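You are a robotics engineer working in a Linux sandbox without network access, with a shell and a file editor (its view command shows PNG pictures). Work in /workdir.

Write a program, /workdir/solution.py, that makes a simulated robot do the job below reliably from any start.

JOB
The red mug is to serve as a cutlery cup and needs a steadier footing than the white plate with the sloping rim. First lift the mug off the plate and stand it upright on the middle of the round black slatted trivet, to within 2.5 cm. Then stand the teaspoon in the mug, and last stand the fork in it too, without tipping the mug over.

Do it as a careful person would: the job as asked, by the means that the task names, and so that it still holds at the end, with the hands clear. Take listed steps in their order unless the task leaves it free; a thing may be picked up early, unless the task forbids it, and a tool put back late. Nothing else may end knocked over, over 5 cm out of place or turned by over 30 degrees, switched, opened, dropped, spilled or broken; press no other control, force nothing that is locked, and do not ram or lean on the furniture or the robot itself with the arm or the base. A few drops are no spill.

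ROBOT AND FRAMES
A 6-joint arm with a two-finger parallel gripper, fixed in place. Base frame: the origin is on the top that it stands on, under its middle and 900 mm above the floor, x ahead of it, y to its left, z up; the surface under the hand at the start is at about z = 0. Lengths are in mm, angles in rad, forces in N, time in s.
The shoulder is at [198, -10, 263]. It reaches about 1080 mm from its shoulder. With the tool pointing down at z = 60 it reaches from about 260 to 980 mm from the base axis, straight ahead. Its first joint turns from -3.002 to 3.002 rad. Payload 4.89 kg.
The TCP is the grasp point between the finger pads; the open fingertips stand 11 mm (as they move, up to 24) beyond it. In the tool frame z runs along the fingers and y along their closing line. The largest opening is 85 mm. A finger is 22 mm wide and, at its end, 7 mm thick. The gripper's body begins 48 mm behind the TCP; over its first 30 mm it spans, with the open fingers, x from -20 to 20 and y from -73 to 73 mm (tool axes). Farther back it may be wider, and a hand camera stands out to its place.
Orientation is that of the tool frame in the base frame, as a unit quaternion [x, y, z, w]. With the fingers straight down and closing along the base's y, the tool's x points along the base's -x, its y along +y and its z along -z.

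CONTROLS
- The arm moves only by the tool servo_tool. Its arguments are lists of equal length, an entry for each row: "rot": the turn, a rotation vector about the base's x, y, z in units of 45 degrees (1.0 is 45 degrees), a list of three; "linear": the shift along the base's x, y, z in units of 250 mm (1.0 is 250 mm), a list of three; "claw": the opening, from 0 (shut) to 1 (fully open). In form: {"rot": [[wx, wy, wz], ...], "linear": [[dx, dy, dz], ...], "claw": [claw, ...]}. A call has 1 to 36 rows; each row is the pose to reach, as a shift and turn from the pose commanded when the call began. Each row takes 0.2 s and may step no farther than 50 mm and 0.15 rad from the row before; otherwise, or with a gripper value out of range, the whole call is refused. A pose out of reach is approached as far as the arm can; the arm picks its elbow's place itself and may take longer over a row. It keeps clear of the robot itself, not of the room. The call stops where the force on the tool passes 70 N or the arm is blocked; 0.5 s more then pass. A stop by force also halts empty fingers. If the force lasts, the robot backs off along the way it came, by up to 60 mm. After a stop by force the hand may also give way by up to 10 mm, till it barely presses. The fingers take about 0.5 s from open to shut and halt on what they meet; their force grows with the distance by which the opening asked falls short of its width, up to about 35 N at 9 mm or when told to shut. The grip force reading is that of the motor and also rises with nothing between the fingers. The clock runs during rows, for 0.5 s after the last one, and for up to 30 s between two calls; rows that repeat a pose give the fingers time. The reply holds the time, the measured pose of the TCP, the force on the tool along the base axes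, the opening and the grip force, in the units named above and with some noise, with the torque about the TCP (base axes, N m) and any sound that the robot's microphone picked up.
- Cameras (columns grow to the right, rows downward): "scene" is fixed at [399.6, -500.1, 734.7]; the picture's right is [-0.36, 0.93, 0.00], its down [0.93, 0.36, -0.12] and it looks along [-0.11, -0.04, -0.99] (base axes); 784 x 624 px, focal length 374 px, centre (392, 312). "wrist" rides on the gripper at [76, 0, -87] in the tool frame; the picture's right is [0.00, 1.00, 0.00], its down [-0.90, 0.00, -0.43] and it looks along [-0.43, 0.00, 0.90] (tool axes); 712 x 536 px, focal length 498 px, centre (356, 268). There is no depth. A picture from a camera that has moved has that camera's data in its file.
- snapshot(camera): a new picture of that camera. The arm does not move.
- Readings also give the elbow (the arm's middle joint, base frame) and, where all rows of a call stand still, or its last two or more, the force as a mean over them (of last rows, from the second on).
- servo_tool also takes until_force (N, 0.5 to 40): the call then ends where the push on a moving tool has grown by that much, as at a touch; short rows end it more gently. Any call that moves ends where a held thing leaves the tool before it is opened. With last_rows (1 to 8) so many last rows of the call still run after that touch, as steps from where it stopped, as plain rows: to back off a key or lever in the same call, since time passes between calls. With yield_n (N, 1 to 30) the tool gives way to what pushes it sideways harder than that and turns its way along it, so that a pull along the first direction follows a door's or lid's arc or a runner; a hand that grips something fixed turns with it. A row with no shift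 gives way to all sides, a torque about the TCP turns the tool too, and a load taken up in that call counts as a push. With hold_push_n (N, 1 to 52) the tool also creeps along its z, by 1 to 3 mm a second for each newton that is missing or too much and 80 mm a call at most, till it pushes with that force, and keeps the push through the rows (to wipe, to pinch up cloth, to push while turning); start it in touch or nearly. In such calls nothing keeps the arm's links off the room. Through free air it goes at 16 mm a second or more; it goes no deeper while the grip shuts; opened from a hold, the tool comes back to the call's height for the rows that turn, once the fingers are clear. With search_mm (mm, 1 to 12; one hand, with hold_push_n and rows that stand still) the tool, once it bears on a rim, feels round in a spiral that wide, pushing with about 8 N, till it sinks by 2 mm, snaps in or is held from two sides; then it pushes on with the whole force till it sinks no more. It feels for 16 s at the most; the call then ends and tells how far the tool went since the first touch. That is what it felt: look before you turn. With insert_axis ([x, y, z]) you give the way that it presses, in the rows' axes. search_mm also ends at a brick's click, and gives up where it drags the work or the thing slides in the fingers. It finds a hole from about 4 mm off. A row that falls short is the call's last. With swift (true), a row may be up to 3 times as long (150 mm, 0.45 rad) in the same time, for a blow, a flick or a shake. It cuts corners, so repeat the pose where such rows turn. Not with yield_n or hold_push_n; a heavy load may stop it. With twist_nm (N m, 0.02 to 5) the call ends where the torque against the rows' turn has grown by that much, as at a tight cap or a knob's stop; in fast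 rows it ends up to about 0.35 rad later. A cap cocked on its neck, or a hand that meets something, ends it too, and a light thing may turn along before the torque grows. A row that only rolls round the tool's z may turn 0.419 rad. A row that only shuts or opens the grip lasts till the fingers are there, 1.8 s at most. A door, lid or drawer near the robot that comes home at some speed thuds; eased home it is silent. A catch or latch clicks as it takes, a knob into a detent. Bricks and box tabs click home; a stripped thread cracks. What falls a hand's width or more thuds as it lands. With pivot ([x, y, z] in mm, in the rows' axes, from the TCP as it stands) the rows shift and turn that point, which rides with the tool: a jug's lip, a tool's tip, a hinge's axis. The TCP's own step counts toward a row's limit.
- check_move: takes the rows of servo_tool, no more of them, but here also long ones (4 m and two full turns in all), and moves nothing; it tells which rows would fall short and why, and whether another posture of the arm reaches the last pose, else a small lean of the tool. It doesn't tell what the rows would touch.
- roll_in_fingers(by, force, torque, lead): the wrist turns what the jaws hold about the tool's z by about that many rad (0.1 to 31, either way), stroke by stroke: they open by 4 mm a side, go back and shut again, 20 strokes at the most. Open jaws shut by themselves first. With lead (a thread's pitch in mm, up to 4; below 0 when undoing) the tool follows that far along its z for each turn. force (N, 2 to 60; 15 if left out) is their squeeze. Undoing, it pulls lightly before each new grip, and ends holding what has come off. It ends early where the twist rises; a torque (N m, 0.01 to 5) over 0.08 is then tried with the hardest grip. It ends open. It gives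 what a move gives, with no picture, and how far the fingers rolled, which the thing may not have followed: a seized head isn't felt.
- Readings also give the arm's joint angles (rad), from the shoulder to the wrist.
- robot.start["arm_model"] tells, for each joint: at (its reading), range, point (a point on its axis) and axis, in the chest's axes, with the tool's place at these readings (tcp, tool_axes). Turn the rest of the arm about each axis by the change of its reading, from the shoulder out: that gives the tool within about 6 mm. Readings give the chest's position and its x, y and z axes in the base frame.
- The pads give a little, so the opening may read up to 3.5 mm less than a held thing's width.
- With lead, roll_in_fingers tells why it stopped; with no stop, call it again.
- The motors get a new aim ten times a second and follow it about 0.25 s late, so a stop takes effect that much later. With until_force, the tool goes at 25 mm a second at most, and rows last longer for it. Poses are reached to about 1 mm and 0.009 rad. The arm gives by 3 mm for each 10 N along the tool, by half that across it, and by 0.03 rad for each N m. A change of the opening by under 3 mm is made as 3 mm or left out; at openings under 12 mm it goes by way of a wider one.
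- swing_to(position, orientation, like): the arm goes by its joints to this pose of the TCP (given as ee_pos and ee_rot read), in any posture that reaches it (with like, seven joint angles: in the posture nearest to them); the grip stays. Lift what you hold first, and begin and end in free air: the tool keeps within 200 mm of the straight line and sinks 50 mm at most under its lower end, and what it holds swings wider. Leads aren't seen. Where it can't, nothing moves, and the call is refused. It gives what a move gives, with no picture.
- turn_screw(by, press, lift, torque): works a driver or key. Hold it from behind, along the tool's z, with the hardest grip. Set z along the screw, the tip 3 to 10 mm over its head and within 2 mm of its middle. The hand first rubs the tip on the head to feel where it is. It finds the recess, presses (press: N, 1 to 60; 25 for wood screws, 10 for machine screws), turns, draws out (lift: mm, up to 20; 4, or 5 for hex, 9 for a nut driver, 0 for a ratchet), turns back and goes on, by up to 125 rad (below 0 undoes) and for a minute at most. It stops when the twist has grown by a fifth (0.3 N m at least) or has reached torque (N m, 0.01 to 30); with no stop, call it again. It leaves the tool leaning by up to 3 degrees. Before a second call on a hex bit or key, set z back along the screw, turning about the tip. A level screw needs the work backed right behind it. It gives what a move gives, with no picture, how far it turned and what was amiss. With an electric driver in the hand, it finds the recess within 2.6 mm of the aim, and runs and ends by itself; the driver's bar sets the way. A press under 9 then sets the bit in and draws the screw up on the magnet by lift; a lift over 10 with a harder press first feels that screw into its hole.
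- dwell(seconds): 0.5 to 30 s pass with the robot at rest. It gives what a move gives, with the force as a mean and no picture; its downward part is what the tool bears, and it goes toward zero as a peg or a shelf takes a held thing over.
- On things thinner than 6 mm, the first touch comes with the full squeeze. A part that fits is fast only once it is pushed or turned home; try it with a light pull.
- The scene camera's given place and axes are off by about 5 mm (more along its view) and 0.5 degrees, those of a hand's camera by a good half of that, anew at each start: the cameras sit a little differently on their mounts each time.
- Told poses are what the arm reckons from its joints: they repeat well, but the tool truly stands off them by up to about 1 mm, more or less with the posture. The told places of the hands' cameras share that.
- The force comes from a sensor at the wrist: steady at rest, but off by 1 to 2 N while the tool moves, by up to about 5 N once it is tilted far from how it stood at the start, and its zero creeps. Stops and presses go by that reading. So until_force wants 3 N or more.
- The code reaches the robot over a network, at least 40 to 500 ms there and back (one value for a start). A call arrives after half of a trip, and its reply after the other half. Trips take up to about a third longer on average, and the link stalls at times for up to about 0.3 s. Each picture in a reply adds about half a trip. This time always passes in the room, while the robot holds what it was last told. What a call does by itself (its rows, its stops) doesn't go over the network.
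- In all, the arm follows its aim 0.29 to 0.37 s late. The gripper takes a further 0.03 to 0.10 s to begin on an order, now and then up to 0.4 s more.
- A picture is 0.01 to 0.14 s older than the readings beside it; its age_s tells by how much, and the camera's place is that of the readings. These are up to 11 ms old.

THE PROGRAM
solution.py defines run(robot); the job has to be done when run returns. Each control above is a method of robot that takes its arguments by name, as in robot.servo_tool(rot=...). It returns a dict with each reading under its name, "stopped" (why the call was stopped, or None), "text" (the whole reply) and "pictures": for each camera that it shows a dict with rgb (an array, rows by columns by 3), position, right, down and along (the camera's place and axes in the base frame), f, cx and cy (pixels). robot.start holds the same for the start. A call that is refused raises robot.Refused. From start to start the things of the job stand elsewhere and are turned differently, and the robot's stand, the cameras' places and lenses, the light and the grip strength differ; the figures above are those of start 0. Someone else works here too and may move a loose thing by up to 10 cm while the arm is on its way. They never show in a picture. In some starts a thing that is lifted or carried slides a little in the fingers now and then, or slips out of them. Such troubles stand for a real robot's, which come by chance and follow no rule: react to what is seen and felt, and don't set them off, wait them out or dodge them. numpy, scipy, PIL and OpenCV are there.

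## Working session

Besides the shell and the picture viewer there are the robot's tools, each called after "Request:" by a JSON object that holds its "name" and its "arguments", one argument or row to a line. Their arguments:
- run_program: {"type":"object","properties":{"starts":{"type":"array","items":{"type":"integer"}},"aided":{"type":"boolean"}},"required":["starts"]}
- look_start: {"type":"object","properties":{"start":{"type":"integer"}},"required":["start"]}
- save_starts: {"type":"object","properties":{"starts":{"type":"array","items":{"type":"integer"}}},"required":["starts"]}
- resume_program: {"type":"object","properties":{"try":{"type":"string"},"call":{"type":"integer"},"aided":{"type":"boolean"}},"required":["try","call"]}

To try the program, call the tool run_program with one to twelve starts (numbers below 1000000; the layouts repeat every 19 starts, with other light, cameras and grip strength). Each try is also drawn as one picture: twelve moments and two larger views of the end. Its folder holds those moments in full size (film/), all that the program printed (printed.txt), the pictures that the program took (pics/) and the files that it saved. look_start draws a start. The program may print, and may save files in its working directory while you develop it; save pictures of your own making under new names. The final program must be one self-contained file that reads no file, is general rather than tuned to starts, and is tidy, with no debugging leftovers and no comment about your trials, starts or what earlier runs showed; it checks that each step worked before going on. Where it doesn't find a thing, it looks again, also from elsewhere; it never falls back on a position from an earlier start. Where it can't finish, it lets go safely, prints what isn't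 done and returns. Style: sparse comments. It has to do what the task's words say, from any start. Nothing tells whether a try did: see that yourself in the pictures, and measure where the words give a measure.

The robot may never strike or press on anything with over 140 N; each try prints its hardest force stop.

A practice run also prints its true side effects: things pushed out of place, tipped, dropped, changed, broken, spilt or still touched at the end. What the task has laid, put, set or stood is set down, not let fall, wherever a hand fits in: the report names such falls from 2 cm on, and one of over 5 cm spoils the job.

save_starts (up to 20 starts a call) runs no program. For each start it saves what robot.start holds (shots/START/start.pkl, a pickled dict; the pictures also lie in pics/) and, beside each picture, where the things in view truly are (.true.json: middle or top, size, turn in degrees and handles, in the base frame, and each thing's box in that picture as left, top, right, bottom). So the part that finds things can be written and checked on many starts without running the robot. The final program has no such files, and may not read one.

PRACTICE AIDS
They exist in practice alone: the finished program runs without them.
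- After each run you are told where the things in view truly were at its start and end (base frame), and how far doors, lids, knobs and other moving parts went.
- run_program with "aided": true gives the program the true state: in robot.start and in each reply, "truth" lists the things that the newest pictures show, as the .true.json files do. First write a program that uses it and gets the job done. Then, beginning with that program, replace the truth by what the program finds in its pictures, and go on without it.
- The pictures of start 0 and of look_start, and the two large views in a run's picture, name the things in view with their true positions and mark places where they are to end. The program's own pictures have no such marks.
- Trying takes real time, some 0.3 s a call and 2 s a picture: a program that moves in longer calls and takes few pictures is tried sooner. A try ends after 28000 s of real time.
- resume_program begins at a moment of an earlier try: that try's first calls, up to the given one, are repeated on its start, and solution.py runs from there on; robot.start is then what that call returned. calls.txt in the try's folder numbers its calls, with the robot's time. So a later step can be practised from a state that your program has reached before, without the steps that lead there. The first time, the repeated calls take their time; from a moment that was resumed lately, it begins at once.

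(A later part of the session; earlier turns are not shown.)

View /workdir/dev/a.png

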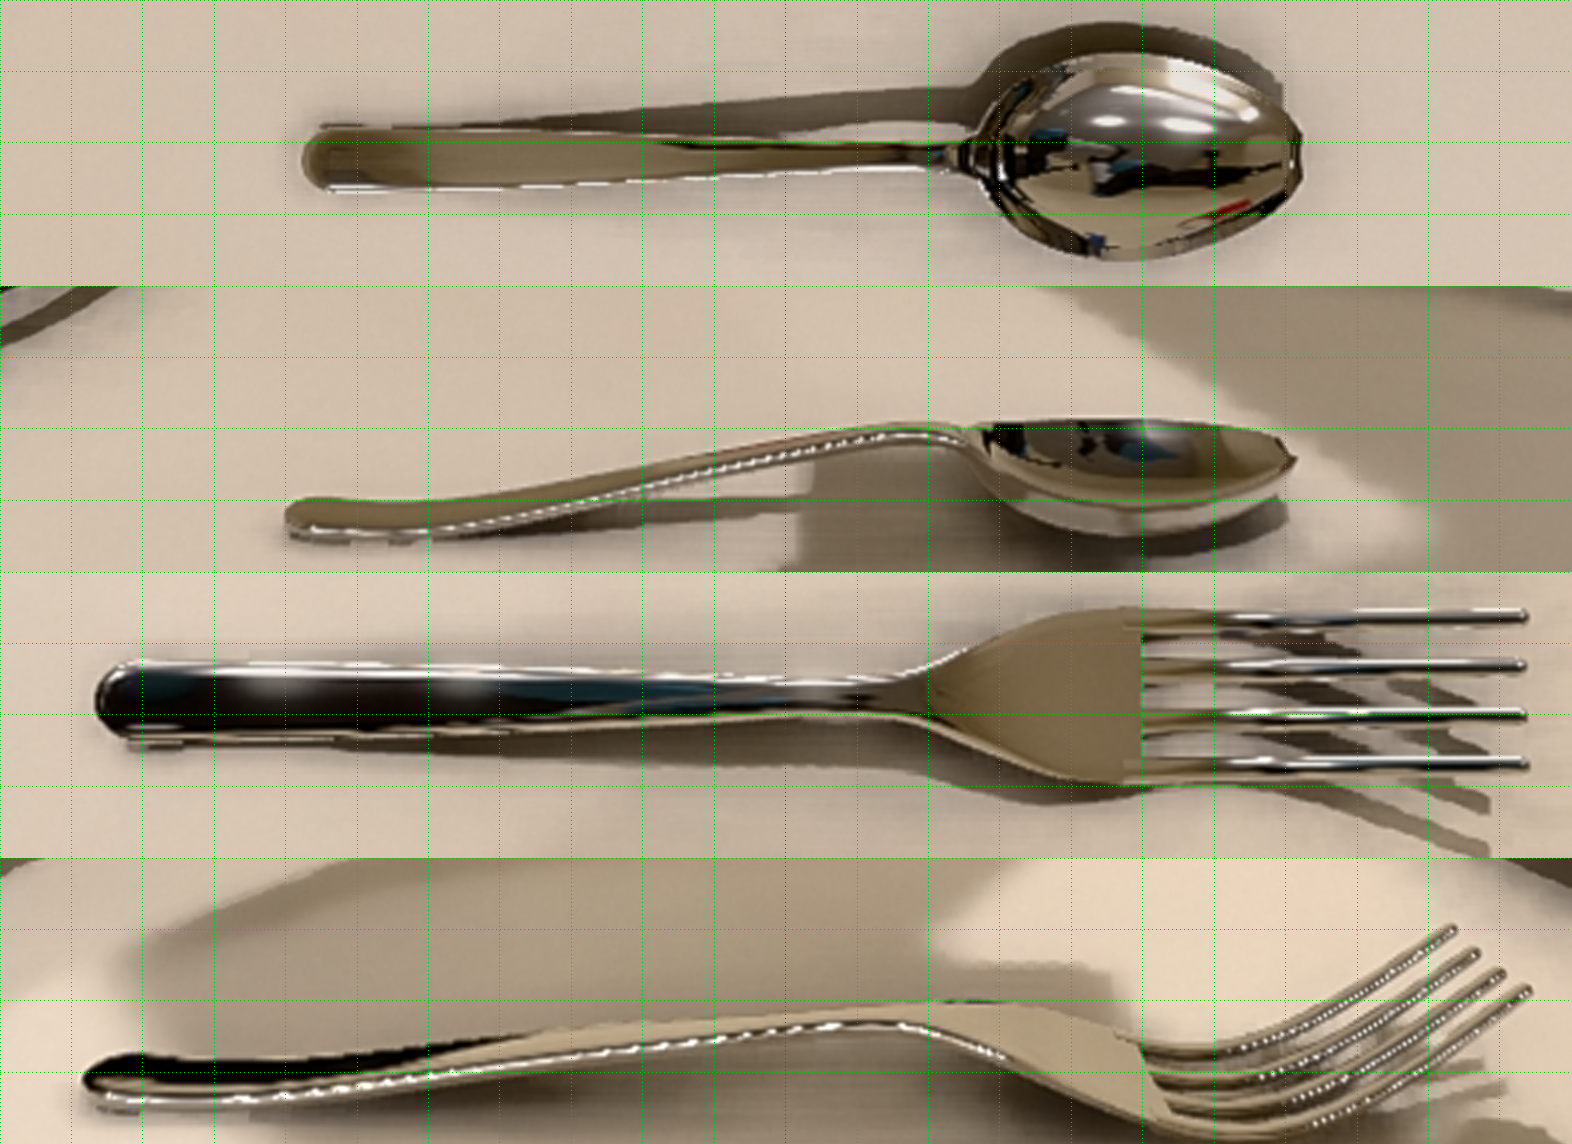

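```bash
mkdir -p /workdir/dev/src; cd /workdir/dev/src; cat > 10_head.py <<'E'
"""Stand the red mug on the trivet, then stand the teaspoon and the fork in it.

Lengths are in mm and angles in rad, in the base frame unless a name says otherwise.
"""
import itertools
from dataclasses import dataclass

import cv2
import numpy as np
from scipy import ndimage, optimize
from scipy.spatial.transform import Rotation

UP = np.array([0.0, 0.0, 1.0])

MUG_R, MUG_WALL, MUG_H, MUG_DEPTH, MUG_HANDLE = 39.0, 3.0, 95.0, 88.0, 77.0
TRIVET_R, TRIVET_H = 90.0, 18.0
PLATE_R, PLATE_H, PLATE_WELL = 134.0, 25.0, 6.0
EGG_CUP_R, EGG_CUP_H = 25.0, 62.0

# Rows: place along the piece (handle to head), half width, height when it lies face up.
PROFILES = {
    "teaspoon": np.array([
        (-70, 1.5, 1.6), (-68, 3.3, 1.5), (-64, 4.4, 1.4), (-52, 4.4, 1.2), (-40, 4.1, 2.6),
        (-20, 3.3, 6.7), (0, 2.5, 10.5), (15, 2.0, 12.7), (22, 2.0, 12.4), (25, 2.6, 11.7),
        (28, 7.0, 10.5), (33, 11.0, 9.8), (40, 13.7, 9.5), (47, 14.5, 9.5), (55, 13.0, 9.3),
        (63, 9.0, 9.2), (68, 5.0, 9.0), (70, 2.0, 9.0)]),
    "fork": np.array([
        (-97.5, 1.5, 2.5), (-95.5, 4.0, 2.4), (-91, 5.6, 2.0), (-80, 5.6, 1.3), (-60, 5.2, 2.8),
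        (-40, 4.4, 5.5), (-20, 3.2, 8.2), (0, 2.3, 10.5), (12, 2.2, 11.5), (18, 3.2, 11.3),
        (25, 6.3, 10.4), (33, 9.8, 8.5), (40, 11.7, 6.6), (48, 12.3, 4.0), (60, 11.7, 1.2),
        (70, 11.5, 3.0), (80, 11.4, 8.0), (90, 11.3, 15.0), (97.5, 11.2, 20.5)]),
}

SHOULDER = np.array([60.0, 0.0, 263.0])
UPPER_ARM, FOREARM, UPPER_OFFSET, WRIST_OFFSET, WRIST_LINK, TOOL_LINK = 425, 392, 138, 127, 100, 242
ROLL_LIMIT = 2.95
PEDESTAL = np.array([(-128.0, -228.0, 60.0), (144.0, 123.0, 100.0)])
MAST = np.array([-95.0, -190.0])
CAMERA_IN_TOOL = np.array([76.0, 0.0, -87.0])
CAMERA_PITCH = 0.445
FULL_OPENING = 85.0


class Setback(Exception):
    """A step did not work; the job looks again and retries."""


def unit(v):
    v = np.asarray(v, float)
    return v / np.maximum(np.linalg.norm(v, axis=-1, keepdims=True), 1e-9)


def dot(a, b):
    return np.sum(a * b, axis=-1)


def length(v):
    return np.linalg.norm(v, axis=-1)


def heading(angle):
    return np.stack([np.cos(angle), np.sin(angle), np.zeros_like(angle, float)], -1)


def bearing(v):
    return np.arctan2(v[..., 1], v[..., 0])


def wrap(angle):
    return (angle + np.pi) % (2 * np.pi) - np.pi


def at_height(xy, z):
    return np.array([xy[0], xy[1], z], float)


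def frame(z, x):
    """Rotation matrices with the given z axis and their x axis nearest to x."""
    z = unit(z)
    x = unit(x - z * dot(x, z)[..., None])
    return np.stack(np.broadcast_arrays(x, np.cross(z, x), z), -1)


def place(points, p, R):
    return points @ np.swapaxes(R, -1, -2) + p[..., None, :]


def grid(*axes):
    return np.array(list(itertools.product(*axes)), float).T


@dataclass
class Round:
    """A round thing: the middle of its top, its radius and, for the mug, its handle's bearing."""
    top: np.ndarray
    radius: float
    handle: float = None


@dataclass
class Piece:
    """A piece of cutlery; the axes are handle to head, across, and face."""
    name: str
    origin: np.ndarray
    axes: np.ndarray

    @property
    def half_length(self):
        return PROFILES[self.name][-1, 0]

    def half_width(self, s):
        return np.interp(s, *PROFILES[self.name][:, :2].T)

    def spine(self, s):
        s = np.asarray(s, float)
        height = np.interp(s, *PROFILES[self.name][:, ::2].T)
        return self.origin + np.stack([s, 0 * s, height], -1) @ self.axes.T

    def balls(self):
        s = np.linspace(-self.half_length, self.half_length, 22)
        across = np.maximum(self.half_width(s) - 2, 0)[:, None] * self.axes[:, 1]
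        points = np.vstack([self.spine(s) + across, self.spine(s) - across])
        return np.c_[points, np.full(len(points), 2.0)]

    def moved(self, p, R):
        return Piece(self.name, p + R @ self.origin, R @ self.axes)

    def seen_from(self, p, R):
        return self.moved(-R.T @ p, R.T)


E
cat > 20_model.py <<'E'
# ---------------------------------------------------------------- arm and room

def fingertip(opening):
    """How far the fingertips stand beyond the TCP."""
    return np.interp(opening, [0, 15, 34, 51, 68, 85], [23.8, 23.8, 22.8, 20.4, 16.4, 10.7])


def hand_balls(opening):
    """Balls (x, y, z, radius) in the tool frame: those of the fingers, and of the rest."""
    tip, half = fingertip(opening), opening / 2
    share = opening / FULL_OPENING
    fingers, body = [], [(83, 0, -98, 21), (55, 0, -115, 12), (0, 0, -70, 24)]
    for side, x in itertools.product((-1, 1), (-1, 1)):
        fingers += [(7 * x, side * (half + 4), tip - back, 4.5) for back in (4.5, 15, 26)]
        body += [(6 * x, side * (half + 7), tip - 42, 9),
                 (8 * x, side * (half + 24), tip - 50, 11),
                 (8 * x, side * (56 + 7 * share), -68 - 24 * share, 11),
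                 (-40, side * 10, -99 + 10 * x, 17)]
    body += [(0, 0, z, 41) for z in (-112, -150, -195, -242, -270)]
    return np.array(fingers, float), np.array(body, float)


def posture(p, R):
    """The arm's link points for tool poses, with the elbow up and the wrist unflipped."""
    z = R[..., 2]
    w3 = p - TOOL_LINK * z
    reach = np.maximum(length((w3 - SHOULDER)[..., :2]), WRIST_OFFSET + 1)
    pan = bearing(w3 - SHOULDER) - np.arcsin(WRIST_OFFSET / reach)
    out, left = heading(pan), heading(pan + np.pi / 2)
    link = unit(np.cross(z, left))
    w2 = w3 - WRIST_LINK * link
    w1 = w2 - WRIST_OFFSET * left
    span = length(w1 - SHOULDER)
    bend = (UPPER_ARM ** 2 + span ** 2 - FOREARM ** 2) / (2 * UPPER_ARM * span)
    rise = np.arctan2((w1 - SHOULDER)[..., 2], dot(w1 - SHOULDER, out))
    rise = (rise + np.arccos(np.clip(bend, -1, 1)))[..., None]
    elbow = SHOULDER + UPPER_ARM * (out * np.cos(rise) + UP * np.sin(rise))
    roll = np.arctan2(dot(R[..., 1], link), -dot(R[..., 0], link))
    return dict(w1=w1, w2=w2, elbow=elbow, left=left, link=link, span=span, roll=roll,
                aslant=np.abs(dot(z, left)))


def with_roll(p, z, roll):
    """Tool orientations with the given z axis and reading of the last joint."""
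    link = posture(p, frame(z, heading(0.3)))["link"]
    return frame(z, -link * np.cos(roll)[..., None] - np.cross(z, link) * np.sin(roll)[..., None])


def to_segment(points, a, b):
    a, b = a[..., None, :], b[..., None, :]
    t = np.clip(dot(points - a, b - a) / dot(b - a, b - a), 0, 1)
    return length(points - a - t[..., None] * (b - a))


def beyond(*excess):
    """Signed distance to a solid, given how far a point lies outside each of its bounds."""
    excess = np.stack(np.broadcast_arrays(*excess), -1)
    return length(np.maximum(excess, 0)) + np.minimum(excess.max(-1), 0)


class Room:
    """What is known to stand on the counter, and how far the room is known to be free."""
    WAYS = heading(np.radians(np.arange(0, 360, 7.5)))

    def __init__(self):
        self.things = {}
        self.extent = np.full(len(self.WAYS), -np.inf)
        for x, y in itertools.product(PEDESTAL[:, 0], PEDESTAL[:, 1]):
            self.mark_free(np.array([x, y, 0.0]), 0)

    def mark_free(self, point, radius):
        # Walls are flat, so whatever lies between things in the room is in the room too.
        self.extent = np.maximum(self.extent, self.WAYS @ point + radius)

    def note(self, name, thing):
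        self.things[name] = thing
        if isinstance(thing, Round):
            self.mark_free(thing.top, thing.radius)
        else:
            for end in thing.spine([-thing.half_length, thing.half_length]):
                self.mark_free(end, 15)

    def overhang(self, points, radii):
        return ((points @ self.WAYS.T - self.extent).max(-1) + radii).max(-1)

    def gap(self, points, radii, skip=()):
        """Least distance from balls to the things on the counter and to the pedestal."""
        z = points[..., 2]
        outside = np.abs(points - PEDESTAL.mean(0)) - np.ptp(PEDESTAL, axis=0) / 2
        gap = beyond(*np.moveaxis(outside, -1, 0))
        for name, thing in self.things.items():
            if name in skip:
                continue
            if isinstance(thing, Piece):
                stations = thing.spine(np.linspace(-1, 1, 7) * thing.half_length)
                widths = thing.half_width(np.linspace(-5 / 6, 5 / 6, 6) * thing.half_length)
                for a, b, width in zip(stations, stations[1:], widths):
                    gap = np.minimum(gap, to_segment(points, a, b) - width)
                continue
            off, above = length((points - thing.top)[..., :2]), z - thing.top[2]
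            if name == "mug":
                gap = np.minimum(gap, beyond(np.abs(off - MUG_R + MUG_WALL / 2) - MUG_WALL / 2, above))
                if thing.handle is not None:
                    ear = thing.top + heading(thing.handle) * (MUG_HANDLE - 18)
                    gap = np.minimum(gap, beyond(length((points - ear)[..., :2]) - 18, above + 6))
            else:
                gap = np.minimum(gap, beyond(off - thing.radius, above))
        return (gap - radii).min(-1)

    def assess(self, p, R, opening, load=None, skip=()):
        """Margins of tool poses: to the arm itself, of the fingers, body and load, to the walls."""
        fingers, body = hand_balls(opening)
        arm = posture(p, R)
        w1, left = arm["w1"], arm["left"]
        hand = place(body[:, :3], p, R)
        links = np.stack([arm["w2"], arm["w2"] - 25 * arm["link"], arm["w2"] + 25 * left,
                          w1, w1 - 20 * left, w1 + 60 * left,
                          *(w1 + t * (arm["elbow"] - w1) for t in (0.2, 0.4, 0.6))], -2)
        points = np.concatenate([hand, links], -2)
        radii = np.r_[body[:, 3], np.full(links.shape[-2], 43.0)]
        shoulder = SHOULDER + UPPER_OFFSET * left
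        near = points[..., :len(body) + 3, :]
        own = np.min([
            (to_segment(near, shoulder, arm["elbow"] + UPPER_OFFSET * left) - radii[:near.shape[-2]]).min(-1) - 70,
            (to_segment(near, SHOULDER + 0 * left, shoulder + 30 * left) - radii[:near.shape[-2]]).min(-1) - 85,
            (to_segment(hand, w1, arm["elbow"]) - body[:, 3]).min(-1) - 55,
            (to_segment(points, SHOULDER * [1, 1, 0], SHOULDER) - radii).min(-1) - 85,
            (length(points[..., :2] - MAST) - radii).min(-1) - 52,
            arm["span"] - 160, 790 - arm["span"],
            100 * (ROLL_LIMIT - np.abs(arm["roll"])), 200 * (0.9 - arm["aslant"])], 0)
        tips = place(fingers[:, :3], p, R)
        margins = dict(own=own, roll=arm["roll"], fingers=self.gap(tips, fingers[:, 3], skip),
                       body=np.minimum(self.gap(points, radii, skip), (points[..., 2] - radii).min(-1)),
                       overhang=self.overhang(points, radii), load=np.full(own.shape, 99.0),
                       low=(tips[..., 2] - fingers[:, 3]).min(-1))
        if load is not None:
            held = place(load[:, :3], p, R)
            margins["load"] = self.gap(held, load[:, 3], skip)
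            margins["low"] = np.minimum(margins["low"], (held[..., 2] - load[:, 3]).min(-1))
            margins["overhang"] = np.maximum(margins["overhang"], self.overhang(held, load[:, 3]))
        return margins


def lack(margin, wanted):
    return np.maximum(wanted - margin, 0)


def hazard(m, fingers=8, body=18, load=6):
    """A cost that is zero where all margins are ample and steep where they run out."""
    cost = 100.0 * (m["own"] < 0) + lack(m["own"], 0) + 0.02 * lack(m["own"], 12)
    for key, wanted in (("fingers", fingers), ("body", body), ("load", load)):
        cost = cost + 6 * (lack(m[key], wanted) / wanted) ** 2 + 60.0 * (m[key] < 0)
    return cost + 0.06 * np.maximum(m["overhang"] + 12, 0)


def line(p0, R0, p1, R1, step=10.0):
    turn = Rotation.from_matrix(R1 @ R0.T).as_rotvec()
    n = int(max(length(p1 - p0) / step, length(turn) / 0.05)) + 1
    t = np.linspace(0, 1, n + 1)[1:, None]
    return p0 + t * (p1 - p0), Rotation.from_rotvec(t * turn).as_matrix() @ R0


def sweep(p0, R0, p1, R1, bulge):
    """A path on which the last joint turns evenly, bowed away from the arm's base by bulge."""
    rolls = posture(np.array([p0, p1]), np.array([R0, R1]))["roll"]
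    n = int(max(length(p1 - p0) / 20, abs(rolls[1] - rolls[0]) / 0.1, length(R1[:, 2] - R0[:, 2]) / 0.07)) + 2
    t = np.linspace(0, 1, n + 1)[1:, None]
    p = p0 + t * (p1 - p0)
    p = p + unit((p - SHOULDER) * [1, 1, 0]) * bulge * np.sin(np.pi * t)
    z = unit(R0[:, 2] + t * (R1[:, 2] - R0[:, 2]))
    return p, with_roll(p, z, rolls[0] + t[:, 0] * (rolls[1] - rolls[0]))


def join(*paths):
    return tuple(np.concatenate(part) for part in zip(*paths))


class Arm:
    def __init__(self, robot, room):
        self.robot, self.room = robot, room
        self.state = robot.start
        self.opening = FULL_OPENING
        self.load = None

    @property
    def p(self):
        return np.array(self.state["ee_pos"], float)

    @property
    def R(self):
        return Rotation.from_quat(self.state["ee_rot"]).as_matrix()

    @property
    def width(self):
        return float(self.state["gripper_width"])

    def rows(self, p, R):
        turns = Rotation.from_matrix(R @ self.R.T).as_rotvec()
        return dict(rot=(turns / (np.pi / 4)).tolist(), linear=((p - self.p) / 250).tolist(),
                    claw=[self.opening / FULL_OPENING] * len(p))

    def can_follow(self, path):
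        keep = np.unique(np.linspace(0, len(path[0]) - 1, 36).round().astype(int))
        try:
            reply = self.robot.check_move(**self.rows(path[0][keep], path[1][keep]))
        except self.robot.Refused:
            return True
        return "fall short" not in reply["text"]

    def follow(self, path, speed=35.0, **options):
        """Go along a path at up to speed mm a row, easing in and out; returns why it stopped."""
        p, R = join((self.p[None], self.R[None]), path)
        turns = Rotation.from_matrix(R[1:] @ np.swapaxes(R[:-1], 1, 2)).as_rotvec()
        steps = np.maximum(length(np.diff(p, axis=0)) / speed, length(turns) / (speed / 320))
        clock = np.r_[0, np.cumsum(steps + 1e-6)]
        n = int(np.ceil(clock[-1])) + (0 if options else 2)
        paces = np.minimum(1, 0.4 * np.minimum(np.arange(1, n + 1), np.arange(n, 0, -1)))
        paces = np.ones(n) if options else paces
        index = np.interp(np.cumsum(paces) / paces.sum() * clock[-1], clock, np.arange(len(p)))
        i = np.minimum(index.astype(int), len(turns) - 1)
        share = (index - i)[:, None]
        p, R = p[i] + share * (p[i + 1] - p[i]), Rotation.from_rotvec(share * turns[i]).as_matrix() @ R[i]
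        for part in np.array_split(np.arange(n), (n + 35) // 36):
            self.state = self.robot.servo_tool(**self.rows(p[part], R[part]), **options)
            if self.state["stopped"]:
                return self.state["stopped"]
            if length(self.p - p[part[-1]]) > 6:
                return "the arm fell short"
        return None

    def shift(self, offset, speed=25.0, **options):
        return self.follow(line(self.p, self.R, self.p + offset, self.R), speed, **options)

    def feel(self, p, R, force=4.0, speed=5.0):
        """Go straight to a pose, but stop at a touch; returns why it stopped."""
        return self.follow(line(self.p, self.R, p, R), speed, until_force=force)

    def grip(self, opening, rows=3):
        self.opening = float(np.clip(opening, 0, FULL_OPENING))
        self.state = self.robot.servo_tool(rot=[[0, 0, 0]] * rows, linear=[[0, 0, 0]] * rows,
                                           claw=[self.opening / FULL_OPENING] * rows)

    def routes(self, p1, R1, skip=()):
        """Paths from here to a pose as (cost, path), the best first."""
        p0, R0 = self.p, self.R
        opening = max(self.opening, self.width)
        ends = self.room.assess(np.array([p0, p1]), np.array([R0, R1]), opening, self.load, skip)
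        found = []
        for level, bulge in itertools.product((0, 90, 140, 190, 240, 300), (0, 50, 110)):
            a, b = at_height(p0, max(p0[2], level)), at_height(p1, max(p1[2], level))
            if level and level <= min(p0[2], p1[2]):
                continue
            path = join(line(p0, R0, a, R0, 20), sweep(a, R0, b, R1, bulge), line(b, R1, p1, R1, 20))
            m = self.room.assess(*path, opening, self.load, skip)
            m["own"] = m["own"] - min(0, ends["own"][0] - 1)
            wanted = {key: np.clip(ends[key].min(), 3, 22) for key in ("fingers", "body", "load")}
            cost = hazard(m, **wanted).max() + lack(m["low"], min(ends["low"].min() - 1, 25)).max()
            cost += 100 * (np.abs(np.diff(m["roll"])).max(initial=0) > 1)
            found.append((cost + 0.002 * length(np.diff(path[0], axis=0)).sum(), path))
        return sorted(found, key=lambda item: item[0])

    def travel(self, p, R, speed=35.0, skip=()):
        for cost, path in self.routes(p, R, skip)[:6]:
            if cost < 50 and self.can_follow(path):
                stopped = self.follow(path, speed)
                if stopped:
                    raise Setback(stopped)
                return
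        raise Setback("no clear way")


E
cat > 30_plan.py <<'E'
# ---------------------------------------------------------------- plans

CUTLERY_OPENING, RELEASE_OPENING, HOVER = 26.0, 20.0, 75.0
# Where a piece may be held, by the end that is to go down (1: head, -1: handle).
HOLDS = {"teaspoon": {1: (-45, -36, -27), -1: (12,)},
         "fork": {1: (-60, -40, -20), -1: (6,)}}


@dataclass
class Hold:
    """A grasp: the tool's pose, the way out from it, the end to go down and the piece in the tool."""
    p: np.ndarray
    R: np.ndarray
    way_out: np.ndarray
    end: int
    station: float
    piece: Piece
    cost: float


def plan_holds(room, piece, ground=0.0):
    """Grasps of a lying piece, the best first. The hand leans towards the end that stays up."""
    options = [(end, s) for end, stations in HOLDS[piece.name].items() for s in stations]
    which, tilt, roll, side, slant = grid(range(len(options)), np.radians([0, 10, 20, 28, 36, 44, 52]),
                                          np.radians([0, -10, 10, -20, 20, -30, 30]), (1, -1), (0, 1))
    end, station = np.array(options)[which.astype(int)].T
    along = unit(piece.axes[:, 0] * [1, 1, 0])
    lower = end[:, None] * along
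    down = -UP * np.cos(roll)[:, None] + np.cross(UP, along) * np.sin(roll)[:, None]
    z = down * np.cos(tilt)[:, None] + lower * np.sin(tilt)[:, None]
    R = frame(z, -side[:, None] * lower)
    corners = grid((-11, 11), np.array([-1, 1]) * (CUTLERY_OPENING / 2 + 7), [fingertip(CUTLERY_OPENING)]).T
    height = ground + 0.5 - (corners @ R[:, 2].T).min(0)
    # The piece crosses the pads just inside their lower corners.
    target = piece.spine(station)
    in_pad = -side * 0 + side * np.interp(tilt, [0, 0.2, 0.8], [0, 2, 7])
    depth = (target[:, 2] - height - in_pad * R[:, 2, 0]) / R[:, 2, 2]
    p = target - in_pad[:, None] * R[..., 0] - depth[:, None] * z
    bite = fingertip(0) - depth
    way_out = np.where(slant[:, None] > 0, -z, UP)
    cost = (0.12 * lack(bite, 5) ** 2 + 60 * (bite < 0.5) + 0.05 * lack(-np.abs(np.degrees(tilt) - 24), -4)
            + 6 * np.abs(roll) + 0.3 * (side < 0) + 0.05 * slant)
    cost += END_COST[piece.name][0] * (end > 0) + END_COST[piece.name][1] * (end < 0)
    worst = 0
    for rise, opening in ((0, CUTLERY_OPENING), (25, CUTLERY_OPENING), (HOVER, FULL_OPENING)):
        margins = room.assess(p + rise * way_out, R, opening, skip=(piece.name,))
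        worst = np.maximum(worst, hazard(margins))
    cost += worst
    return [Hold(p[i], R[i], way_out[i], int(end[i]), station[i], piece.seen_from(p[i], R[i]), cost[i])
            for i in np.argsort(cost)[:60] if cost[i] < 50]


END_COST = {"teaspoon": (0, 1.5), "fork": (1.0, 0)}


@dataclass
class Stand:
    """How a held piece goes into the mug: the tool's places over it and in it, and its turn."""
    over: np.ndarray
    inside: np.ndarray
    R: np.ndarray
    cost: float


def plan_stands(room, hold):
    """Ways to stand the held piece in the mug, leaning nearly as it will rest, the best first."""
    mug, piece = room.things["mug"], hold.piece
    tip = piece.spine(hold.end * piece.half_length)
    shaft = unit(tip - piece.spine(hold.end * (piece.half_length - 95)))
    way, lean, aside, lift = grid(np.radians(np.arange(0, 360, 15)), np.radians([12, 20, 27]), (-15, 0, 15), (3, 9))
    lower = -UP * np.cos(lean)[:, None] + heading(way) * np.sin(lean)[:, None]
    R = frame(lower, heading(way)) @ frame(shaft, -UP).T
    beside = mug.top + heading(way + np.pi / 2) * aside[:, None]
    foot = beside + heading(way) * (0.5 * MUG_DEPTH * np.tan(lean))[:, None] - UP * (MUG_DEPTH - lift)[:, None]
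    inside = foot - R @ tip
    over = beside + 22 * UP - R @ tip
    load = piece.balls()
    skip = (piece.name, "trivet")
    cost = 0.05 * np.degrees(np.radians(27) - lean) + 0.06 * lift + 0.02 * np.abs(aside)
    cost += 0.03 * lack(-np.degrees(np.arccos(-R[:, 2, 2])), -45)
    worst = hazard(room.assess(inside, R, RELEASE_OPENING, None, skip), fingers=7, body=12)
    worst = np.maximum(worst, hazard(room.assess(inside - 45 * R[..., 2], R, RELEASE_OPENING, None, skip), 7, 12))
    for share in (0, 0.25, 0.5, 0.75, 1):
        margins = room.assess(over + share * (inside - over), R, 6, load, skip)
        margins["load"] = np.maximum(margins["load"], 0) + 0.1 * np.minimum(margins["load"], 0) * 0
        worst = np.maximum(worst, hazard(margins, fingers=7, body=12, load=8))
    cost += worst
    return [Stand(over[i], inside[i], R[i], cost[i]) for i in np.argsort(cost)[:8] if cost[i] < 50]


def resting(piece, mug, end, way):
    """A piece that stands in the mug with its foot towards the bearing way, leaning on the rim."""
    lower = unit(heading(way) * 2 * (MUG_R - MUG_WALL - 3) - UP * MUG_DEPTH)
    tip = np.array([end * piece.half_length, 0, PROFILES[piece.name][0 if end < 0 else -1, 2]])
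    local = Piece(piece.name, np.zeros(3), np.eye(3))
    shaft = unit(tip - local.spine(end * (piece.half_length - 110)))
    R = frame(lower, UP) @ frame(shaft, UP).T
    foot = mug.top + heading(way) * (MUG_R - MUG_WALL - 3) - UP * MUG_DEPTH
    return Piece(piece.name, foot - R @ tip, R)


E
cd ..; cat > build.sh <<'E'
#!/bin/bash
# usage: build.sh parts...  -> solution.py
cd /workdir/dev/src; cat "$@" > /workdir/solution.py; cp /workdir/solution.py /workdir/dev/sol.py
E
chmod +x build.sh; ./build.sh 10_head.py 20_model.py 30_plan.py
cat > layouts.py <<'E'
import json,pickle,numpy as np
EXTRA={2:{'egg cup':(220,-200)},5:{'dinner plate':(675,-200),'egg cup':(455,-320)},10:{'egg cup':(300,-350)},11:{'dinner plate':(720,-80),'egg cup':(500,-200)},15:{'egg cup':(346,-350)},16:{'dinner plate':(300,-405),'egg cup':(60,-335)},18:{}}
def truth(s):
    T={t['name']:t for t in json.load(open(f'/workdir/shots/{s}/pics/000_scene.true.json'))['things']}
    for k,v in EXTRA.get(s%19,{}).items(): T.setdefault(k,{'centre':[*v,0]})
    return T
def things(S,T):
    m=T['mug']; y=np.radians(m['yaw']); o={}
    o['mug']=S.Round(S.at_height(np.array(m['centre'])-18.5*S.heading(y),m['foot_top_z'][1]),39,y)
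    o['trivet']=S.Round(S.at_height(T['trivet']['centre'],18),90)
    if 'dinner plate' in T:o['plate']=S.Round(S.at_height(T['dinner plate']['centre'],25),134)
    if 'egg cup' in T:o['egg cup']=S.Round(S.at_height(T['egg cup']['centre'],62),25)
    for n in ('teaspoon','fork'):
        if n in T:o[n]=S.Piece(n,S.at_height(T[n]['centre'],0),S.frame(S.UP,S.heading(np.radians(T[n]['yaw']))))
    return o
E
cat > t4.py <<'E'
import sol as S,numpy as np,pickle,time
from layouts import *
from scipy.spatial.transform import Rotation as Rot
for s in range(19):
    st=pickle.load(open(f'../shots/{s}/start.pkl','rb'))
    room=S.Room()
    for k,v in things(S,truth(s)).items(): room.note(k,v)
    room.mark_free(st['pictures']['scene']['position'],0)
    p=np.array(st['ee_pos']);R=Rot.from_quat(st['ee_rot']).as_matrix()
    room.mark_free(p,70)
    if s<2: P=S.posture(p,R); print(P['roll'],st['joint angles'][6],P['elbow'],st['elbow'])
    room.things['mug'].top=room.things['trivet'].top+[0,0,95]
    for n in ('teaspoon','fork'):
        t=time.time()
        hs=S.plan_holds(room,room.things[n]); best=None
        for h in hs[:6]:
            ss=S.plan_stands(room,h)
            if ss and (best is None or h.cost+ss[0].cost<best[0]): best=(h.cost+ss[0].cost,h,ss[0])
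        if best is None: print(s,n,'NONE',len(hs)); continue
        _,h,sd=best
        pc=room.things[n]; u=pc.axes[:,0]; z=h.R[:,2]
        m=room.assess(h.p,h.R,26,skip=(n,)); m2=room.assess(sd.inside,sd.R,20,h.piece.balls(),skip=(n,'trivet'))
        way=S.bearing(-sd.R[:,2])
        print(s,n[:4],'end',h.end,'s',h.station,'tilt %.0f roll %.0f'%(np.degrees(np.arcsin(z@u*h.end)),np.degrees(np.arcsin(z@pc.axes[:,1]))),'side',int(np.sign(-h.R[:,0]@u*h.end)),'cost %.1f'%h.cost,{k:int(v) for k,v in m.items() if k in('own','fingers','body','overhang')},'| cost %.1f tau %.0f way %.0f'%(sd.cost,np.degrees(np.arccos(-sd.R[2,2])),np.degrees(way)),[int(v) for k,v in m2.items() if k in('own','fingers','body','overhang','load')],'%.1fs'%(time.time()-t))
        room.things[n]=S.resting(pc,room.things['mug'],h.end,way)
E
python3 t4.py
```

```text
-1.6290929920198503 -1.641 [  52.05661661 -136.10354534  665.53910072] [58.1, -134.9, 666.0]
0 teas end 1 s -27 tilt 20 roll 0 side 1 cost 0.6 {'own': 27, 'fingers': 47, 'body': 20, 'overhang': -59} | cost 0.3 tau 45 way 180 [45, 5, 15, -44, 10] 2.2s
0 fork end -1 s 6 tilt 28 roll -0 side 1 cost 0.0 {'own': 56, 'fingers': 109, 'body': 30, 'overhang': -20} | cost 3.3 tau 45 way -150 [41, 3, 23, -40, 3] 2.3s
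-0.8387159183001182 -0.855 [ 53.47513807   7.26057046 687.88787967] [57.0, 14.1, 688.1]
1 teas end 1 s -27 tilt 20 roll -0 side 1 cost 0.6 {'own': 15, 'fingers': 90, 'body': 32, 'overhang': -103} | cost 0.3 tau 45 way -75 [54, 5, 15, -14, 10] 2.2s
1 fork end -1 s 6 tilt 20 roll -0 side 1 cost 0.0 {'own': 10, 'fingers': 99, 'body': 32, 'overhang': -35} | cost 2.7 tau 53 way 135 [38, 8, 13, -23, 4] 2.2s
2 teas end 1 s -27 tilt 20 roll 0 side 1 cost 0.6 {'own': 57, 'fingers': 101, 'body': 32, 'overhang': -139} | cost 0.3 tau 45 way 165 [22, 5, 15, -44, 10] 2.1s
2 fork end -1 s 6 tilt 44 roll 7 side 1 cost 1.8 {'own': 20, 'fingers': 68, 'body': 19, 'overhang': -182} | cost 2.6 tau 14 way -30 [64, 5, 36, 6, 5] 2.1s
3 teas end 1 s -27 tilt 20 roll 0 side 1 cost 0.6 {'own': 51, 'fingers': 174, 'body': 32, 'overhang': -140} | cost 0.3 tau 45 way -165 [19, 5, 15, -44, 10] 2.1s
3 fork end -1 s 6 tilt 28 roll 0 side 1 cost 0.0 {'own': 16, 'fingers': 131, 'body': 30, 'overhang': -88} | cost 3.3 tau 45 way -135 [48, 3, 23, -40, 3] 2.2s
4 teas end 1 s -27 tilt 20 roll -0 side 1 cost 5.1 {'own': 63, 'fingers': 48, 'body': 31, 'overhang': 64} | cost 0.3 tau 45 way 180 [39, 5, 15, -21, 10] 2.3s
4 fork end -1 s 6 tilt 10 roll 0 side 1 cost 0.6 {'own': 28, 'fingers': 65, 'body': 33, 'overhang': -10} | cost 3.8 tau 63 way 150 [12, 3, 15, -43, 3] 2.3s
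5 teas end 1 s -27 tilt 20 roll -0 side 1 cost 0.6 {'own': 61, 'fingers': 112, 'body': 32, 'overhang': -55} | cost 0.3 tau 45 way -165 [12, 5, 15, -44, 10] 2.6s
5 fork end -1 s 6 tilt 28 roll -0 side 1 cost 0.0 {'own': 55, 'fingers': 169, 'body': 30, 'overhang': -207} | cost 3.3 tau 45 way -135 [52, 3, 23, -42, 3] 2.4s
6 teas end 1 s -27 tilt 20 roll -0 side -1 cost 0.9 {'own': 65, 'fingers': 105, 'body': 32, 'overhang': -171} | cost 0.3 tau 45 way 180 [45, 5, 15, -44, 10] 2.4s
6 fork end -1 s 6 tilt 28 roll 0 side 1 cost 0.3 {'own': 2, 'fingers': 89, 'body': 16, 'overhang': -10} | cost 3.3 tau 45 way 150 [24, 3, 23, -40, 3] 2.4s
7 teas end 1 s -27 tilt 20 roll 0 side 1 cost 0.6 {'own': 59, 'fingers': 63, 'body': 32, 'overhang': -116} | cost 0.3 tau 45 way -75 [55, 5, 15, -21, 10] 2.5s
7 fork end -1 s 6 tilt 20 roll -0 side 1 cost 0.0 {'own': 49, 'fingers': 36, 'body': 19, 'overhang': -29} | cost 2.7 tau 53 way 135 [44, 8, 13, -23, 4] 2.1s
8 teas end 1 s -27 tilt 20 roll 0 side -1 cost 0.9 {'own': 65, 'fingers': 87, 'body': 32, 'overhang': -221} | cost 0.3 tau 45 way -165 [51, 5, 15, -44, 10] 2.3s
8 fork end -1 s 6 tilt 20 roll -0 side 1 cost 0.1 {'own': 9, 'fingers': 162, 'body': 32, 'overhang': -163} | cost 3.5 tau 53 way -135 [35, 3, 20, -42, 3] 2.3s
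9 teas end 1 s -27 tilt 20 roll 0 side -1 cost 0.9 {'own': 65, 'fingers': 112, 'body': 32, 'overhang': -109} | cost 0.3 tau 45 way -165 [47, 5, 15, -44, 10] 2.2s
9 fork end -1 s 6 tilt 28 roll 0 side -1 cost 0.3 {'own': 65, 'fingers': 133, 'body': 30, 'overhang': -123} | cost 3.3 tau 45 way 165 [60, 3, 23, -40, 3] 2.1s
10 teas end 1 s -27 tilt 20 roll 0 side 1 cost 0.6 {'own': 48, 'fingers': 53, 'body': 32, 'overhang': -96} | cost 0.3 tau 45 way -75 [56, 5, 15, -21, 10] 2.1s
10 fork end -1 s 6 tilt 28 roll 0 side 1 cost 0.2 {'own': 0, 'fingers': 107, 'body': 30, 'overhang': -125} | cost 2.5 tau 45 way 135 [48, 8, 15, -13, 4] 1.9s
11 teas end 1 s -27 tilt 20 roll -0 side 1 cost 0.6 {'own': 61, 'fingers': 133, 'body': 32, 'overhang': -181} | cost 0.3 tau 45 way -150 [19, 5, 15, -44, 10] 2.2s
11 fork end -1 s 6 tilt 10 roll 0 side 1 cost 0.5 {'own': 24, 'fingers': 176, 'body': 33, 'overhang': -89} | cost 3.8 tau 63 way -120 [10, 3, 15, -42, 3] 2.3s
12 teas end 1 s -27 tilt 20 roll -0 side 1 cost 0.6 {'own': 62, 'fingers': 155, 'body': 32, 'overhang': -228} | cost 0.3 tau 45 way 135 [50, 5, 15, -21, 10] 2.1s
12 fork end -1 s 6 tilt 28 roll -0 side -1 cost 0.3 {'own': 65, 'fingers': 151, 'body': 30, 'overhang': -93} | cost 3.3 tau 45 way 165 [61, 3, 23, -49, 3] 2.2s
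13 teas end 1 s -27 tilt 20 roll -0 side 1 cost 0.7 {'own': 6, 'fingers': 113, 'body': 32, 'overhang': -201} | cost 0.3 tau 45 way -165 [19, 5, 15, -44, 10] 2.1s
13 fork end -1 s 6 tilt 20 roll 0 side 1 cost 0.3 {'own': 0, 'fingers': 91, 'body': 16, 'overhang': -16} | cost 3.5 tau 53 way -135 [29, 3, 20, -41, 3] 2.3s
14 teas end 1 s -27 tilt 20 roll 0 side 1 cost 0.6 {'own': 60, 'fingers': 180, 'body': 32, 'overhang': -205} | cost 0.3 tau 45 way -120 [41, 5, 15, -34, 10] 2.2s
14 fork end -1 s 6 tilt 20 roll -0 side -1 cost 0.3 {'own': 65, 'fingers': 97, 'body': 32, 'overhang': -18} | cost 3.5 tau 53 way -150 [39, 3, 20, -44, 3] 2.3s
15 teas end 1 s -27 tilt 20 roll 0 side 1 cost 0.8 {'own': 1, 'fingers': 59, 'body': 32, 'overhang': -48} | cost 0.3 tau 45 way -135 [42, 5, 15, -46, 10] 2.1s
15 fork end -1 s 6 tilt 28 roll -0 side 1 cost 1.9 {'own': 29, 'fingers': 29, 'body': 30, 'overhang': 12} | cost 3.3 tau 45 way -105 [43, 3, 23, -43, 3] 2.1s
16 teas end -1 s 12 tilt 28 roll -0 side -1 cost 1.8 {'own': 65, 'fingers': 73, 'body': 30, 'overhang': -92} | cost 0.5 tau 29 way 180 [59, 8, 13, -40, 11] 2.2s
16 fork end -1 s 6 tilt 10 roll -0 side 1 cost 0.6 {'own': 14, 'fingers': 25, 'body': 15, 'overhang': -104} | cost 2.6 tau 63 way 180 [19, 6, 21, -44, 5] 2.3s
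17 teas end 1 s -27 tilt 20 roll 0 side 1 cost 0.6 {'own': 61, 'fingers': 102, 'body': 32, 'overhang': -119} | cost 0.3 tau 45 way -90 [48, 5, 15, -41, 10] 2.1s
17 fork end -1 s 6 tilt 20 roll -0 side 1 cost 0.2 {'own': 41, 'fingers': 139, 'body': 32, 'overhang': -9} | cost 3.0 tau 53 way 120 [26, 8, 13, -6, 4] 2.2s
18 teas end -1 s 12 tilt 28 roll 0 side 1 cost 1.5 {'own': 37, 'fingers': 78, 'body': 30, 'overhang': -49} | cost 0.5 tau 29 way 180 [57, 8, 13, -16, 11] 2.2s
18 fork end -1 s 6 tilt 20 roll 19 side 1 cost 3.3 {'own': 13, 'fingers': 35, 'body': 15, 'overhang': -75} | cost 2.0 tau 46 way 165 [38, 4, 24, -13, 5] 2.2s
```

```bash
cd /workdir/dev/src; sed -i 's/= 425, 392, 138, 127, 100, 242/= 425, 392, 138, 133, 100, 242/' 10_head.py
cat > 35_plan2.py <<'E'
def plan_views(arm, target, distance, steep=0.5):
    """Tool poses from which the hand camera sees a point from about that distance, the best first."""
    way, slope, spin = grid(np.radians(np.arange(0, 360, 30)), (0.05, 0.25, 0.45, 0.65), np.radians(np.arange(0, 360, 30)))
    sight = -UP * np.cos(slope)[:, None] - heading(way) * np.sin(slope)[:, None]
    pitch = CAMERA_PITCH - 0.08
    R = frame(sight, heading(spin)) @ Rotation.from_rotvec([0, pitch, 0]).as_matrix()
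    p = target - distance * sight - R @ CAMERA_IN_TOOL
    margins = arm.room.assess(p, R, FULL_OPENING)
    here = posture(arm.p, arm.R)["roll"]
    cost = hazard(margins, 30, 30) + lack(margins["low"], 40) + 3 * lack(-slope, -0.25) + slope * steep
    cost += 0.2 * np.abs(margins["roll"] - here) + 0.002 * length(p - arm.p) + 0.5 * np.arccos(-R[:, 2, 2])
    return [(p[i], R[i]) for i in np.argsort(cost)[:5] if cost[i] < 50]


MUG_GRIP, MUG_HOVER = 20.0, 52.0


def plan_mug_grips(room, mug, trivet):
    """Upright grips across the mug, clear of its handle, with the turn for setting it down."""
    side, skew, turn = grid((0, np.pi), np.radians([0, -20, 20, -40, 40]), np.radians([0, -30, 30, -60, 60]))
    R0, R1 = (frame(-UP, heading(mug.handle + side + skew + t)) for t in (0, turn))
    cost = np.abs(skew) + 0.7 * np.abs(turn)
    rolls = []
    for top, R in ((mug.top, R0), (trivet.top + MUG_H * UP, R1)):
        margins = room.assess(np.tile(top - MUG_GRIP * UP, (len(R), 1)), R, FULL_OPENING, skip=("mug",))
        cost = cost + hazard(margins) + 0.3 * np.abs(margins["roll"])
        rolls.append(margins["roll"])
    cost += 100 * (np.abs(rolls[0] - rolls[1]) > 2.5)
    return [(R0[i], R1[i]) for i in np.argsort(cost)[:5] if cost[i] < 50]


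E
cat > 90_aided.py <<'E'
class Job:
    def __init__(self, robot):
        self.robot, self.room = robot, Room()
        self.arm = Arm(robot, self.room)
        self.room.mark_free(np.array(robot.start["pictures"]["scene"]["position"]), 0)
        self.room.mark_free(self.arm.p, 70)
        self.log = []
        self.learn(robot.start["truth"])

    def learn(self, truth):
        for t in truth:
            n = t["name"]
            if n == "mug":
                y = np.radians(t["yaw"])
                self.room.note(n, Round(at_height(np.array(t["centre"]) - 18.5 * heading(y), t["foot_top_z"][1]), 39, y))
            elif n in ("trivet", "dinner plate", "egg cup"):
                self.room.note(n.replace("dinner ", ""), Round(at_height(t["centre"], t["foot_top_z"][1]), t["size"][0] / 2))
            elif n in PROFILES and t["tilt"] < 20 and self.arm.load is None:
                self.room.note(n, Piece(n, at_height(t["centre"], t["foot_top_z"][0]), frame(UP, heading(np.radians(t["yaw"])))))

    def snap(self, tag, cam="wrist", learn=True):
        r = self.robot.snapshot(camera=cam)
        self.log.append(dict(tag=tag, cam=cam, pic=r["pictures"][cam], truth=r["truth"], p=self.arm.p, R=self.arm.R, width=self.arm.width))
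        if learn:
            self.learn(r["truth"])
        return {t["name"]: t for t in r["truth"]}

    def say(self, *a):
        s = self.arm.state
        print("%.0f" % s["clock"], *a, "| w", s["gripper_width"], "g", s["grasp_force"], "F", s["force"], "z", s["ee_pos"][2], s.get("sound", ""))

    def view(self, target, distance, tag):
        for p, R in plan_views(self.arm, target, distance):
            try:
                self.arm.travel(p, R)
                return self.snap(tag)
            except Setback as e:
                print("view failed", e)

    def mug(self):
        arm, room = self.arm, self.room
        self.view(room.things["trivet"].top, 300, "trivet")
        self.view(room.things["mug"].top, 230, "mug")
        for _ in range(3):
            mug = room.things["mug"]
            R0, R1 = plan_mug_grips(room, mug, room.things["trivet"])[0]
            arm.travel(mug.top + MUG_HOVER * UP, R0)
            self.snap("mug hover")
            if length(room.things["mug"].top - mug.top) < 2:
                break
            print("MUG MOVED", mug.top, room.things["mug"].top)
        self.say("down", arm.feel(mug.top - MUG_GRIP * UP, R0))
        arm.grip(0)
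        self.say("gripped")
        self.snap("mug gripped", learn=False)
        self.say("lift", arm.shift(38 * UP, 10))
        self.snap("mug lifted", learn=False)
        goal = at_height(room.things["trivet"].top, arm.p[2])
        for _ in range(3):
            self.say("carry", arm.follow(line(arm.p, arm.R, goal, R1), 25))
            T = self.snap("mug over")
            print(T.get("mug"), arm.p)
            self.snap("mug over", "scene")
            goal = at_height(room.things["trivet"].top, arm.p[2])
            if length(goal - arm.p) < 5:
                break
            print("TRIVET MOVED")
        self.say("set", arm.feel(at_height(goal, TRIVET_H + MUG_H - MUG_GRIP - 6), R1))
        arm.grip(85)
        self.say("up", arm.shift((MUG_GRIP + MUG_HOVER) * UP, 15))
        self.snap("mug placed")
        self.view(room.things["mug"].top, 260, "mug check")

    def piece(self, name):
        arm, room = self.arm, self.room
        arm.grip(85, 1)
        self.view(room.things[name].origin, 300, name)
        for _ in range(3):
            piece = room.things[name]
            options = []
            for hold in plan_holds(room, piece)[:8]:
                stands = plan_stands(room, hold)
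                if stands:
                    options.append((hold.cost + stands[0].cost, hold))
            for cost, hold in sorted(options, key=lambda o: o[0]):
                z, u = hold.R[:, 2], piece.axes[:, 0]
                print(name, "end", hold.end, "s", hold.station, "tilt %.0f roll %.0f" % (np.degrees(np.arcsin(z @ u * hold.end)), np.degrees(np.arcsin(z @ piece.axes[:, 1]))), "side", np.sign(-hold.R[:, 0] @ u * hold.end), "cost %.1f" % cost)
                top = hold.p + HOVER * hold.way_out
                routes = arm.routes(top, hold.R)
                if routes[0][0] < 50 and arm.can_follow(join(routes[0][1], line(top, hold.R, hold.p, hold.R))):
                    break
                print("  REJECTED", routes[0][0])
            arm.travel(top, hold.R)
            self.snap(name + " hover")
            if length(room.things[name].origin - piece.origin) < 3:
                break
            print("PIECE MOVED", piece.origin, room.things[name].origin)
        arm.grip(CUTLERY_OPENING, 1)
        arm.follow(line(arm.p, arm.R, hold.p + 10 * hold.way_out, hold.R), 20)
        self.say("touch", arm.feel(hold.p - 4 * UP, hold.R, 3.5, 2.5), (arm.p - hold.p).round(1))
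        arm.shift(0.6 * UP)
        arm.grip(0)
        self.say("gripped", (arm.p - hold.p).round(1))
        hold.piece = piece.seen_from(arm.p, arm.R)
        arm.load = hold.piece.balls()
        del room.things[name]
        def off(T):
            if name in T:
                e = hold.piece.moved(arm.p, arm.R)
                c = e.origin + e.axes[:, 2] * (7 if name == "teaspoon" else 11)
                return "off", ((np.array(T[name]["centre"]) - c) @ e.axes).round(1), "tilt", T[name]["tilt"], "%.0f" % np.degrees(np.arccos(e.axes[2, 2]))
            return "unseen",
        self.say("lift", arm.shift(50 * hold.way_out, 12))
        print(*off(self.snap(name + " lifted")))
        for _ in range(3):
            mug = room.things["mug"]
            for stand in plan_stands(room, hold):
                routes = arm.routes(stand.over, stand.R)
                print("stand cost %.1f route %.1f tau %.0f" % (stand.cost, routes[0][0], np.degrees(np.arccos(-stand.R[2, 2]))))
                if routes[0][0] < 50 and arm.can_follow(join(routes[0][1], line(stand.over, stand.R, stand.inside, stand.R))):
                    break
                print("  REJECTED", routes[0][0])
            arm.travel(stand.over, stand.R, 28)
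            self.say("over")
            print(*off(self.snap(name + " over")))
            self.snap(name + " over", "scene")
            if length(room.things["mug"].top - mug.top) < 3:
                break
            print("MUG MOVED")
        self.say("in", arm.feel(stand.inside, stand.R, 3.5, 5), (arm.p - stand.inside).round(1))
        print(*off(self.snap(name + " in")))
        arm.grip(RELEASE_OPENING)
        arm.load = None
        self.say("out", arm.shift(-50 * arm.R[:, 2], 12))
        room.things[name] = resting(piece, room.things["mug"], hold.end, bearing(-stand.R[:, 2]))
        arm.grip(85, 1)
        T = self.view(room.things["mug"].top + 20 * UP, 270, name + " check")
        print(T.get(name), room.things[name].origin + room.things[name].axes[:, 2] * 9, T.get("mug"))


def run(robot):
    import pickle
    job = Job(robot)
    try:
        job.mug()
        job.piece("teaspoon")
        job.piece("fork")
    except Setback as e:
        job.say("SETBACK", e)
        print(job.arm.state["text"])
        job.snap("fail"); job.snap("fail", "scene")
    finally:
        pickle.dump(job.log, open("log.pkl", "wb"))
E
cd ..; ./build.sh 10_head.py 20_model.py 30_plan.py 35_plan2.py 90_aided.py
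```

```text
(no output)
```

Request:
{"name": "run_program", "arguments": {
  "starts": [7],
  "aided": true
}}

```text
start 7: the program ran to its end; ended at 113 s after 81 calls; force stops 0; side effects: none; picture: runs/005_start7/film.png
truly, at the start (base frame, mm): mug middle [602.0, -183.0, 54.0], turned 179.0 degrees; trivet middle [620.0, 30.0, 9.0], turned 180.0 degrees; teaspoon middle [450.0, 50.0, 7.0], turned -90.0 degrees; clean mug top [620.0, -183.0, 13.0], turned 179.0 degrees; fork middle [440.0, -150.0, 11.0], turned -90.0 degrees; dinner plate middle [620.0, -230.0, 13.0], turned 180.0 degrees; egg cup middle [400.0, -350.0, 31.0], turned 180.0 degrees
truly, at the end (base frame, mm): mug middle [601.0, 29.0, 66.0], turned 179.0 degrees; trivet middle [620.0, 30.0, 9.0], turned -180.0 degrees; teaspoon middle [627.0, 37.0, 83.0], turned -166.0 degrees; clean mug top [619.0, 29.0, 25.0], turned 179.0 degrees; fork middle [640.0, 37.0, 109.0], turned 49.0 degrees; dinner plate middle [620.0, -230.0, 13.0], turned 180.0 degrees
 
24 up None | w 85.0 g 0.0 F [-0.1, 0.2, 0.1] z 163.7 
teaspoon end 1 s -27 tilt 20 roll 0 side 1.0 cost 0.9
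43 touch stopped in row 6: the force on the tool changed by as much as was asked; the commanded pose now lies on the row's line, as far along as the tool got [ 0.4 -0.1 -0.8] | w 26.1 g 0.0 F [0.0, -0.6, 2.0] z 25.3 
46 gripped [ 0.5 -0.   0.4] | w 8.2 g 24.2 F [-0.3, -0.3, 1.1] z 26.5 
48 lift None | w 8.2 g 24.1 F [0.1, -0.5, 0.0] z 76.5 
off [-0.1  0.2 -0. ] tilt 2 0
stand cost 0.3 route 0.6 tau 45
55 over | w 8.2 g 24.0 F [0.0, -1.4, 0.4] z 233.4 
off [-1.1  0.4  0.1] tilt 65 65
60 in None [-0.  -0.6 -0. ] | w 8.2 g 23.7 F [-0.1, -1.2, 1.3] z 127.0 
off [-0.7  0.6 -0.5] tilt 65 65
64 out None | w 19.9 g 0.2 F [0.1, -1.2, 0.9] z 162.5 
{'name': 'teaspoon', 'centre': [634.0, 31.0, 85.0], 'size': [140.0, 29.0, 14.0], 'yaw': -165.0, 'tilt': 61, 'foot_top_z': [21.0, 150.0], 'handles': [[644.0, 34.0, 102.0]]} [624.9801746   30.14629382  83.34496732] {'name': 'mug', 'centre': [601.0, 29.0, 66.0], 'size': [116.0, 78.0, 95.0], 'yaw': 179.0, 'tilt': 0, 'foot_top_z': [18.0, 113.0], 'handles': [[548.0, 30.0, 74.0]]}
fork end -1 s 6 tilt 20 roll -0 side 1.0 cost 3.5
  REJECTED 0.189536445886744
fork end -1 s 6 tilt 20 roll -0 side -1.0 cost 3.8
85 touch stopped in row 6: the force on the tool changed by as much as was asked; the commanded pose now lies on the row's line, as far along as the tool got [-0.1 -0.2 -0.3] | w 25.7 g 0.1 F [-0.5, -0.1, 0.8] z 25.8 
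88 gripped [ 0.  -0.3  0.4] | w 7.4 g 23.6 F [-0.2, 0.2, 0.0] z 26.5 
90 lift None | w 7.4 g 23.5 F [-0.2, -0.6, -0.8] z 76.2 
solution.py:645: RuntimeWarning: invalid value encountered in arccos
  return "off", ((np.array(T[name]["centre"]) - c) @ e.axes).round(1), "tilt", T[name]["tilt"], "%.0f" % np.degrees(np.arccos(e.axes[2, 2]))
off [ 0.4 -0.9 -0.7] tilt 0 nan
stand cost 3.5 route 0.8 tau 53
98 over | w 7.4 g 24.2 F [-0.7, -1.2, 0.2] z 242.9 
off [ 0.3 -0.2  0.6] tilt 73 74
104 in None [ 0.3 -0.1  0.8] | w 7.4 g 24.3 F [-0.4, -1.6, 0.5] z 137.0 
off [-0.8  0.3  0.5] tilt 73 73
108 out None | w 20.3 g 0.0 F [-0.4, -1.2, 0.7] z 166.6 
{'name': 'fork', 'centre': [640.0, 37.0, 109.0], 'size': [195.0, 25.0, 22.0], 'yaw': 49.0, 'tilt': 55, 'foot_top_z': [23.0, 196.0], 'handles': [[632.0, 27.0, 85.0]]} [638.44018421  47.62013233 102.28985479] {'name': 'mug', 'centre': [601.0, 29.0, 66.0], 'size': [116.0, 78.0, 95.0], 'yaw': 179.0, 'tilt': 0, 'foot_top_z': [18.0, 113.0], 'handles': [[548.0, 30.0, 74.0]]}
```

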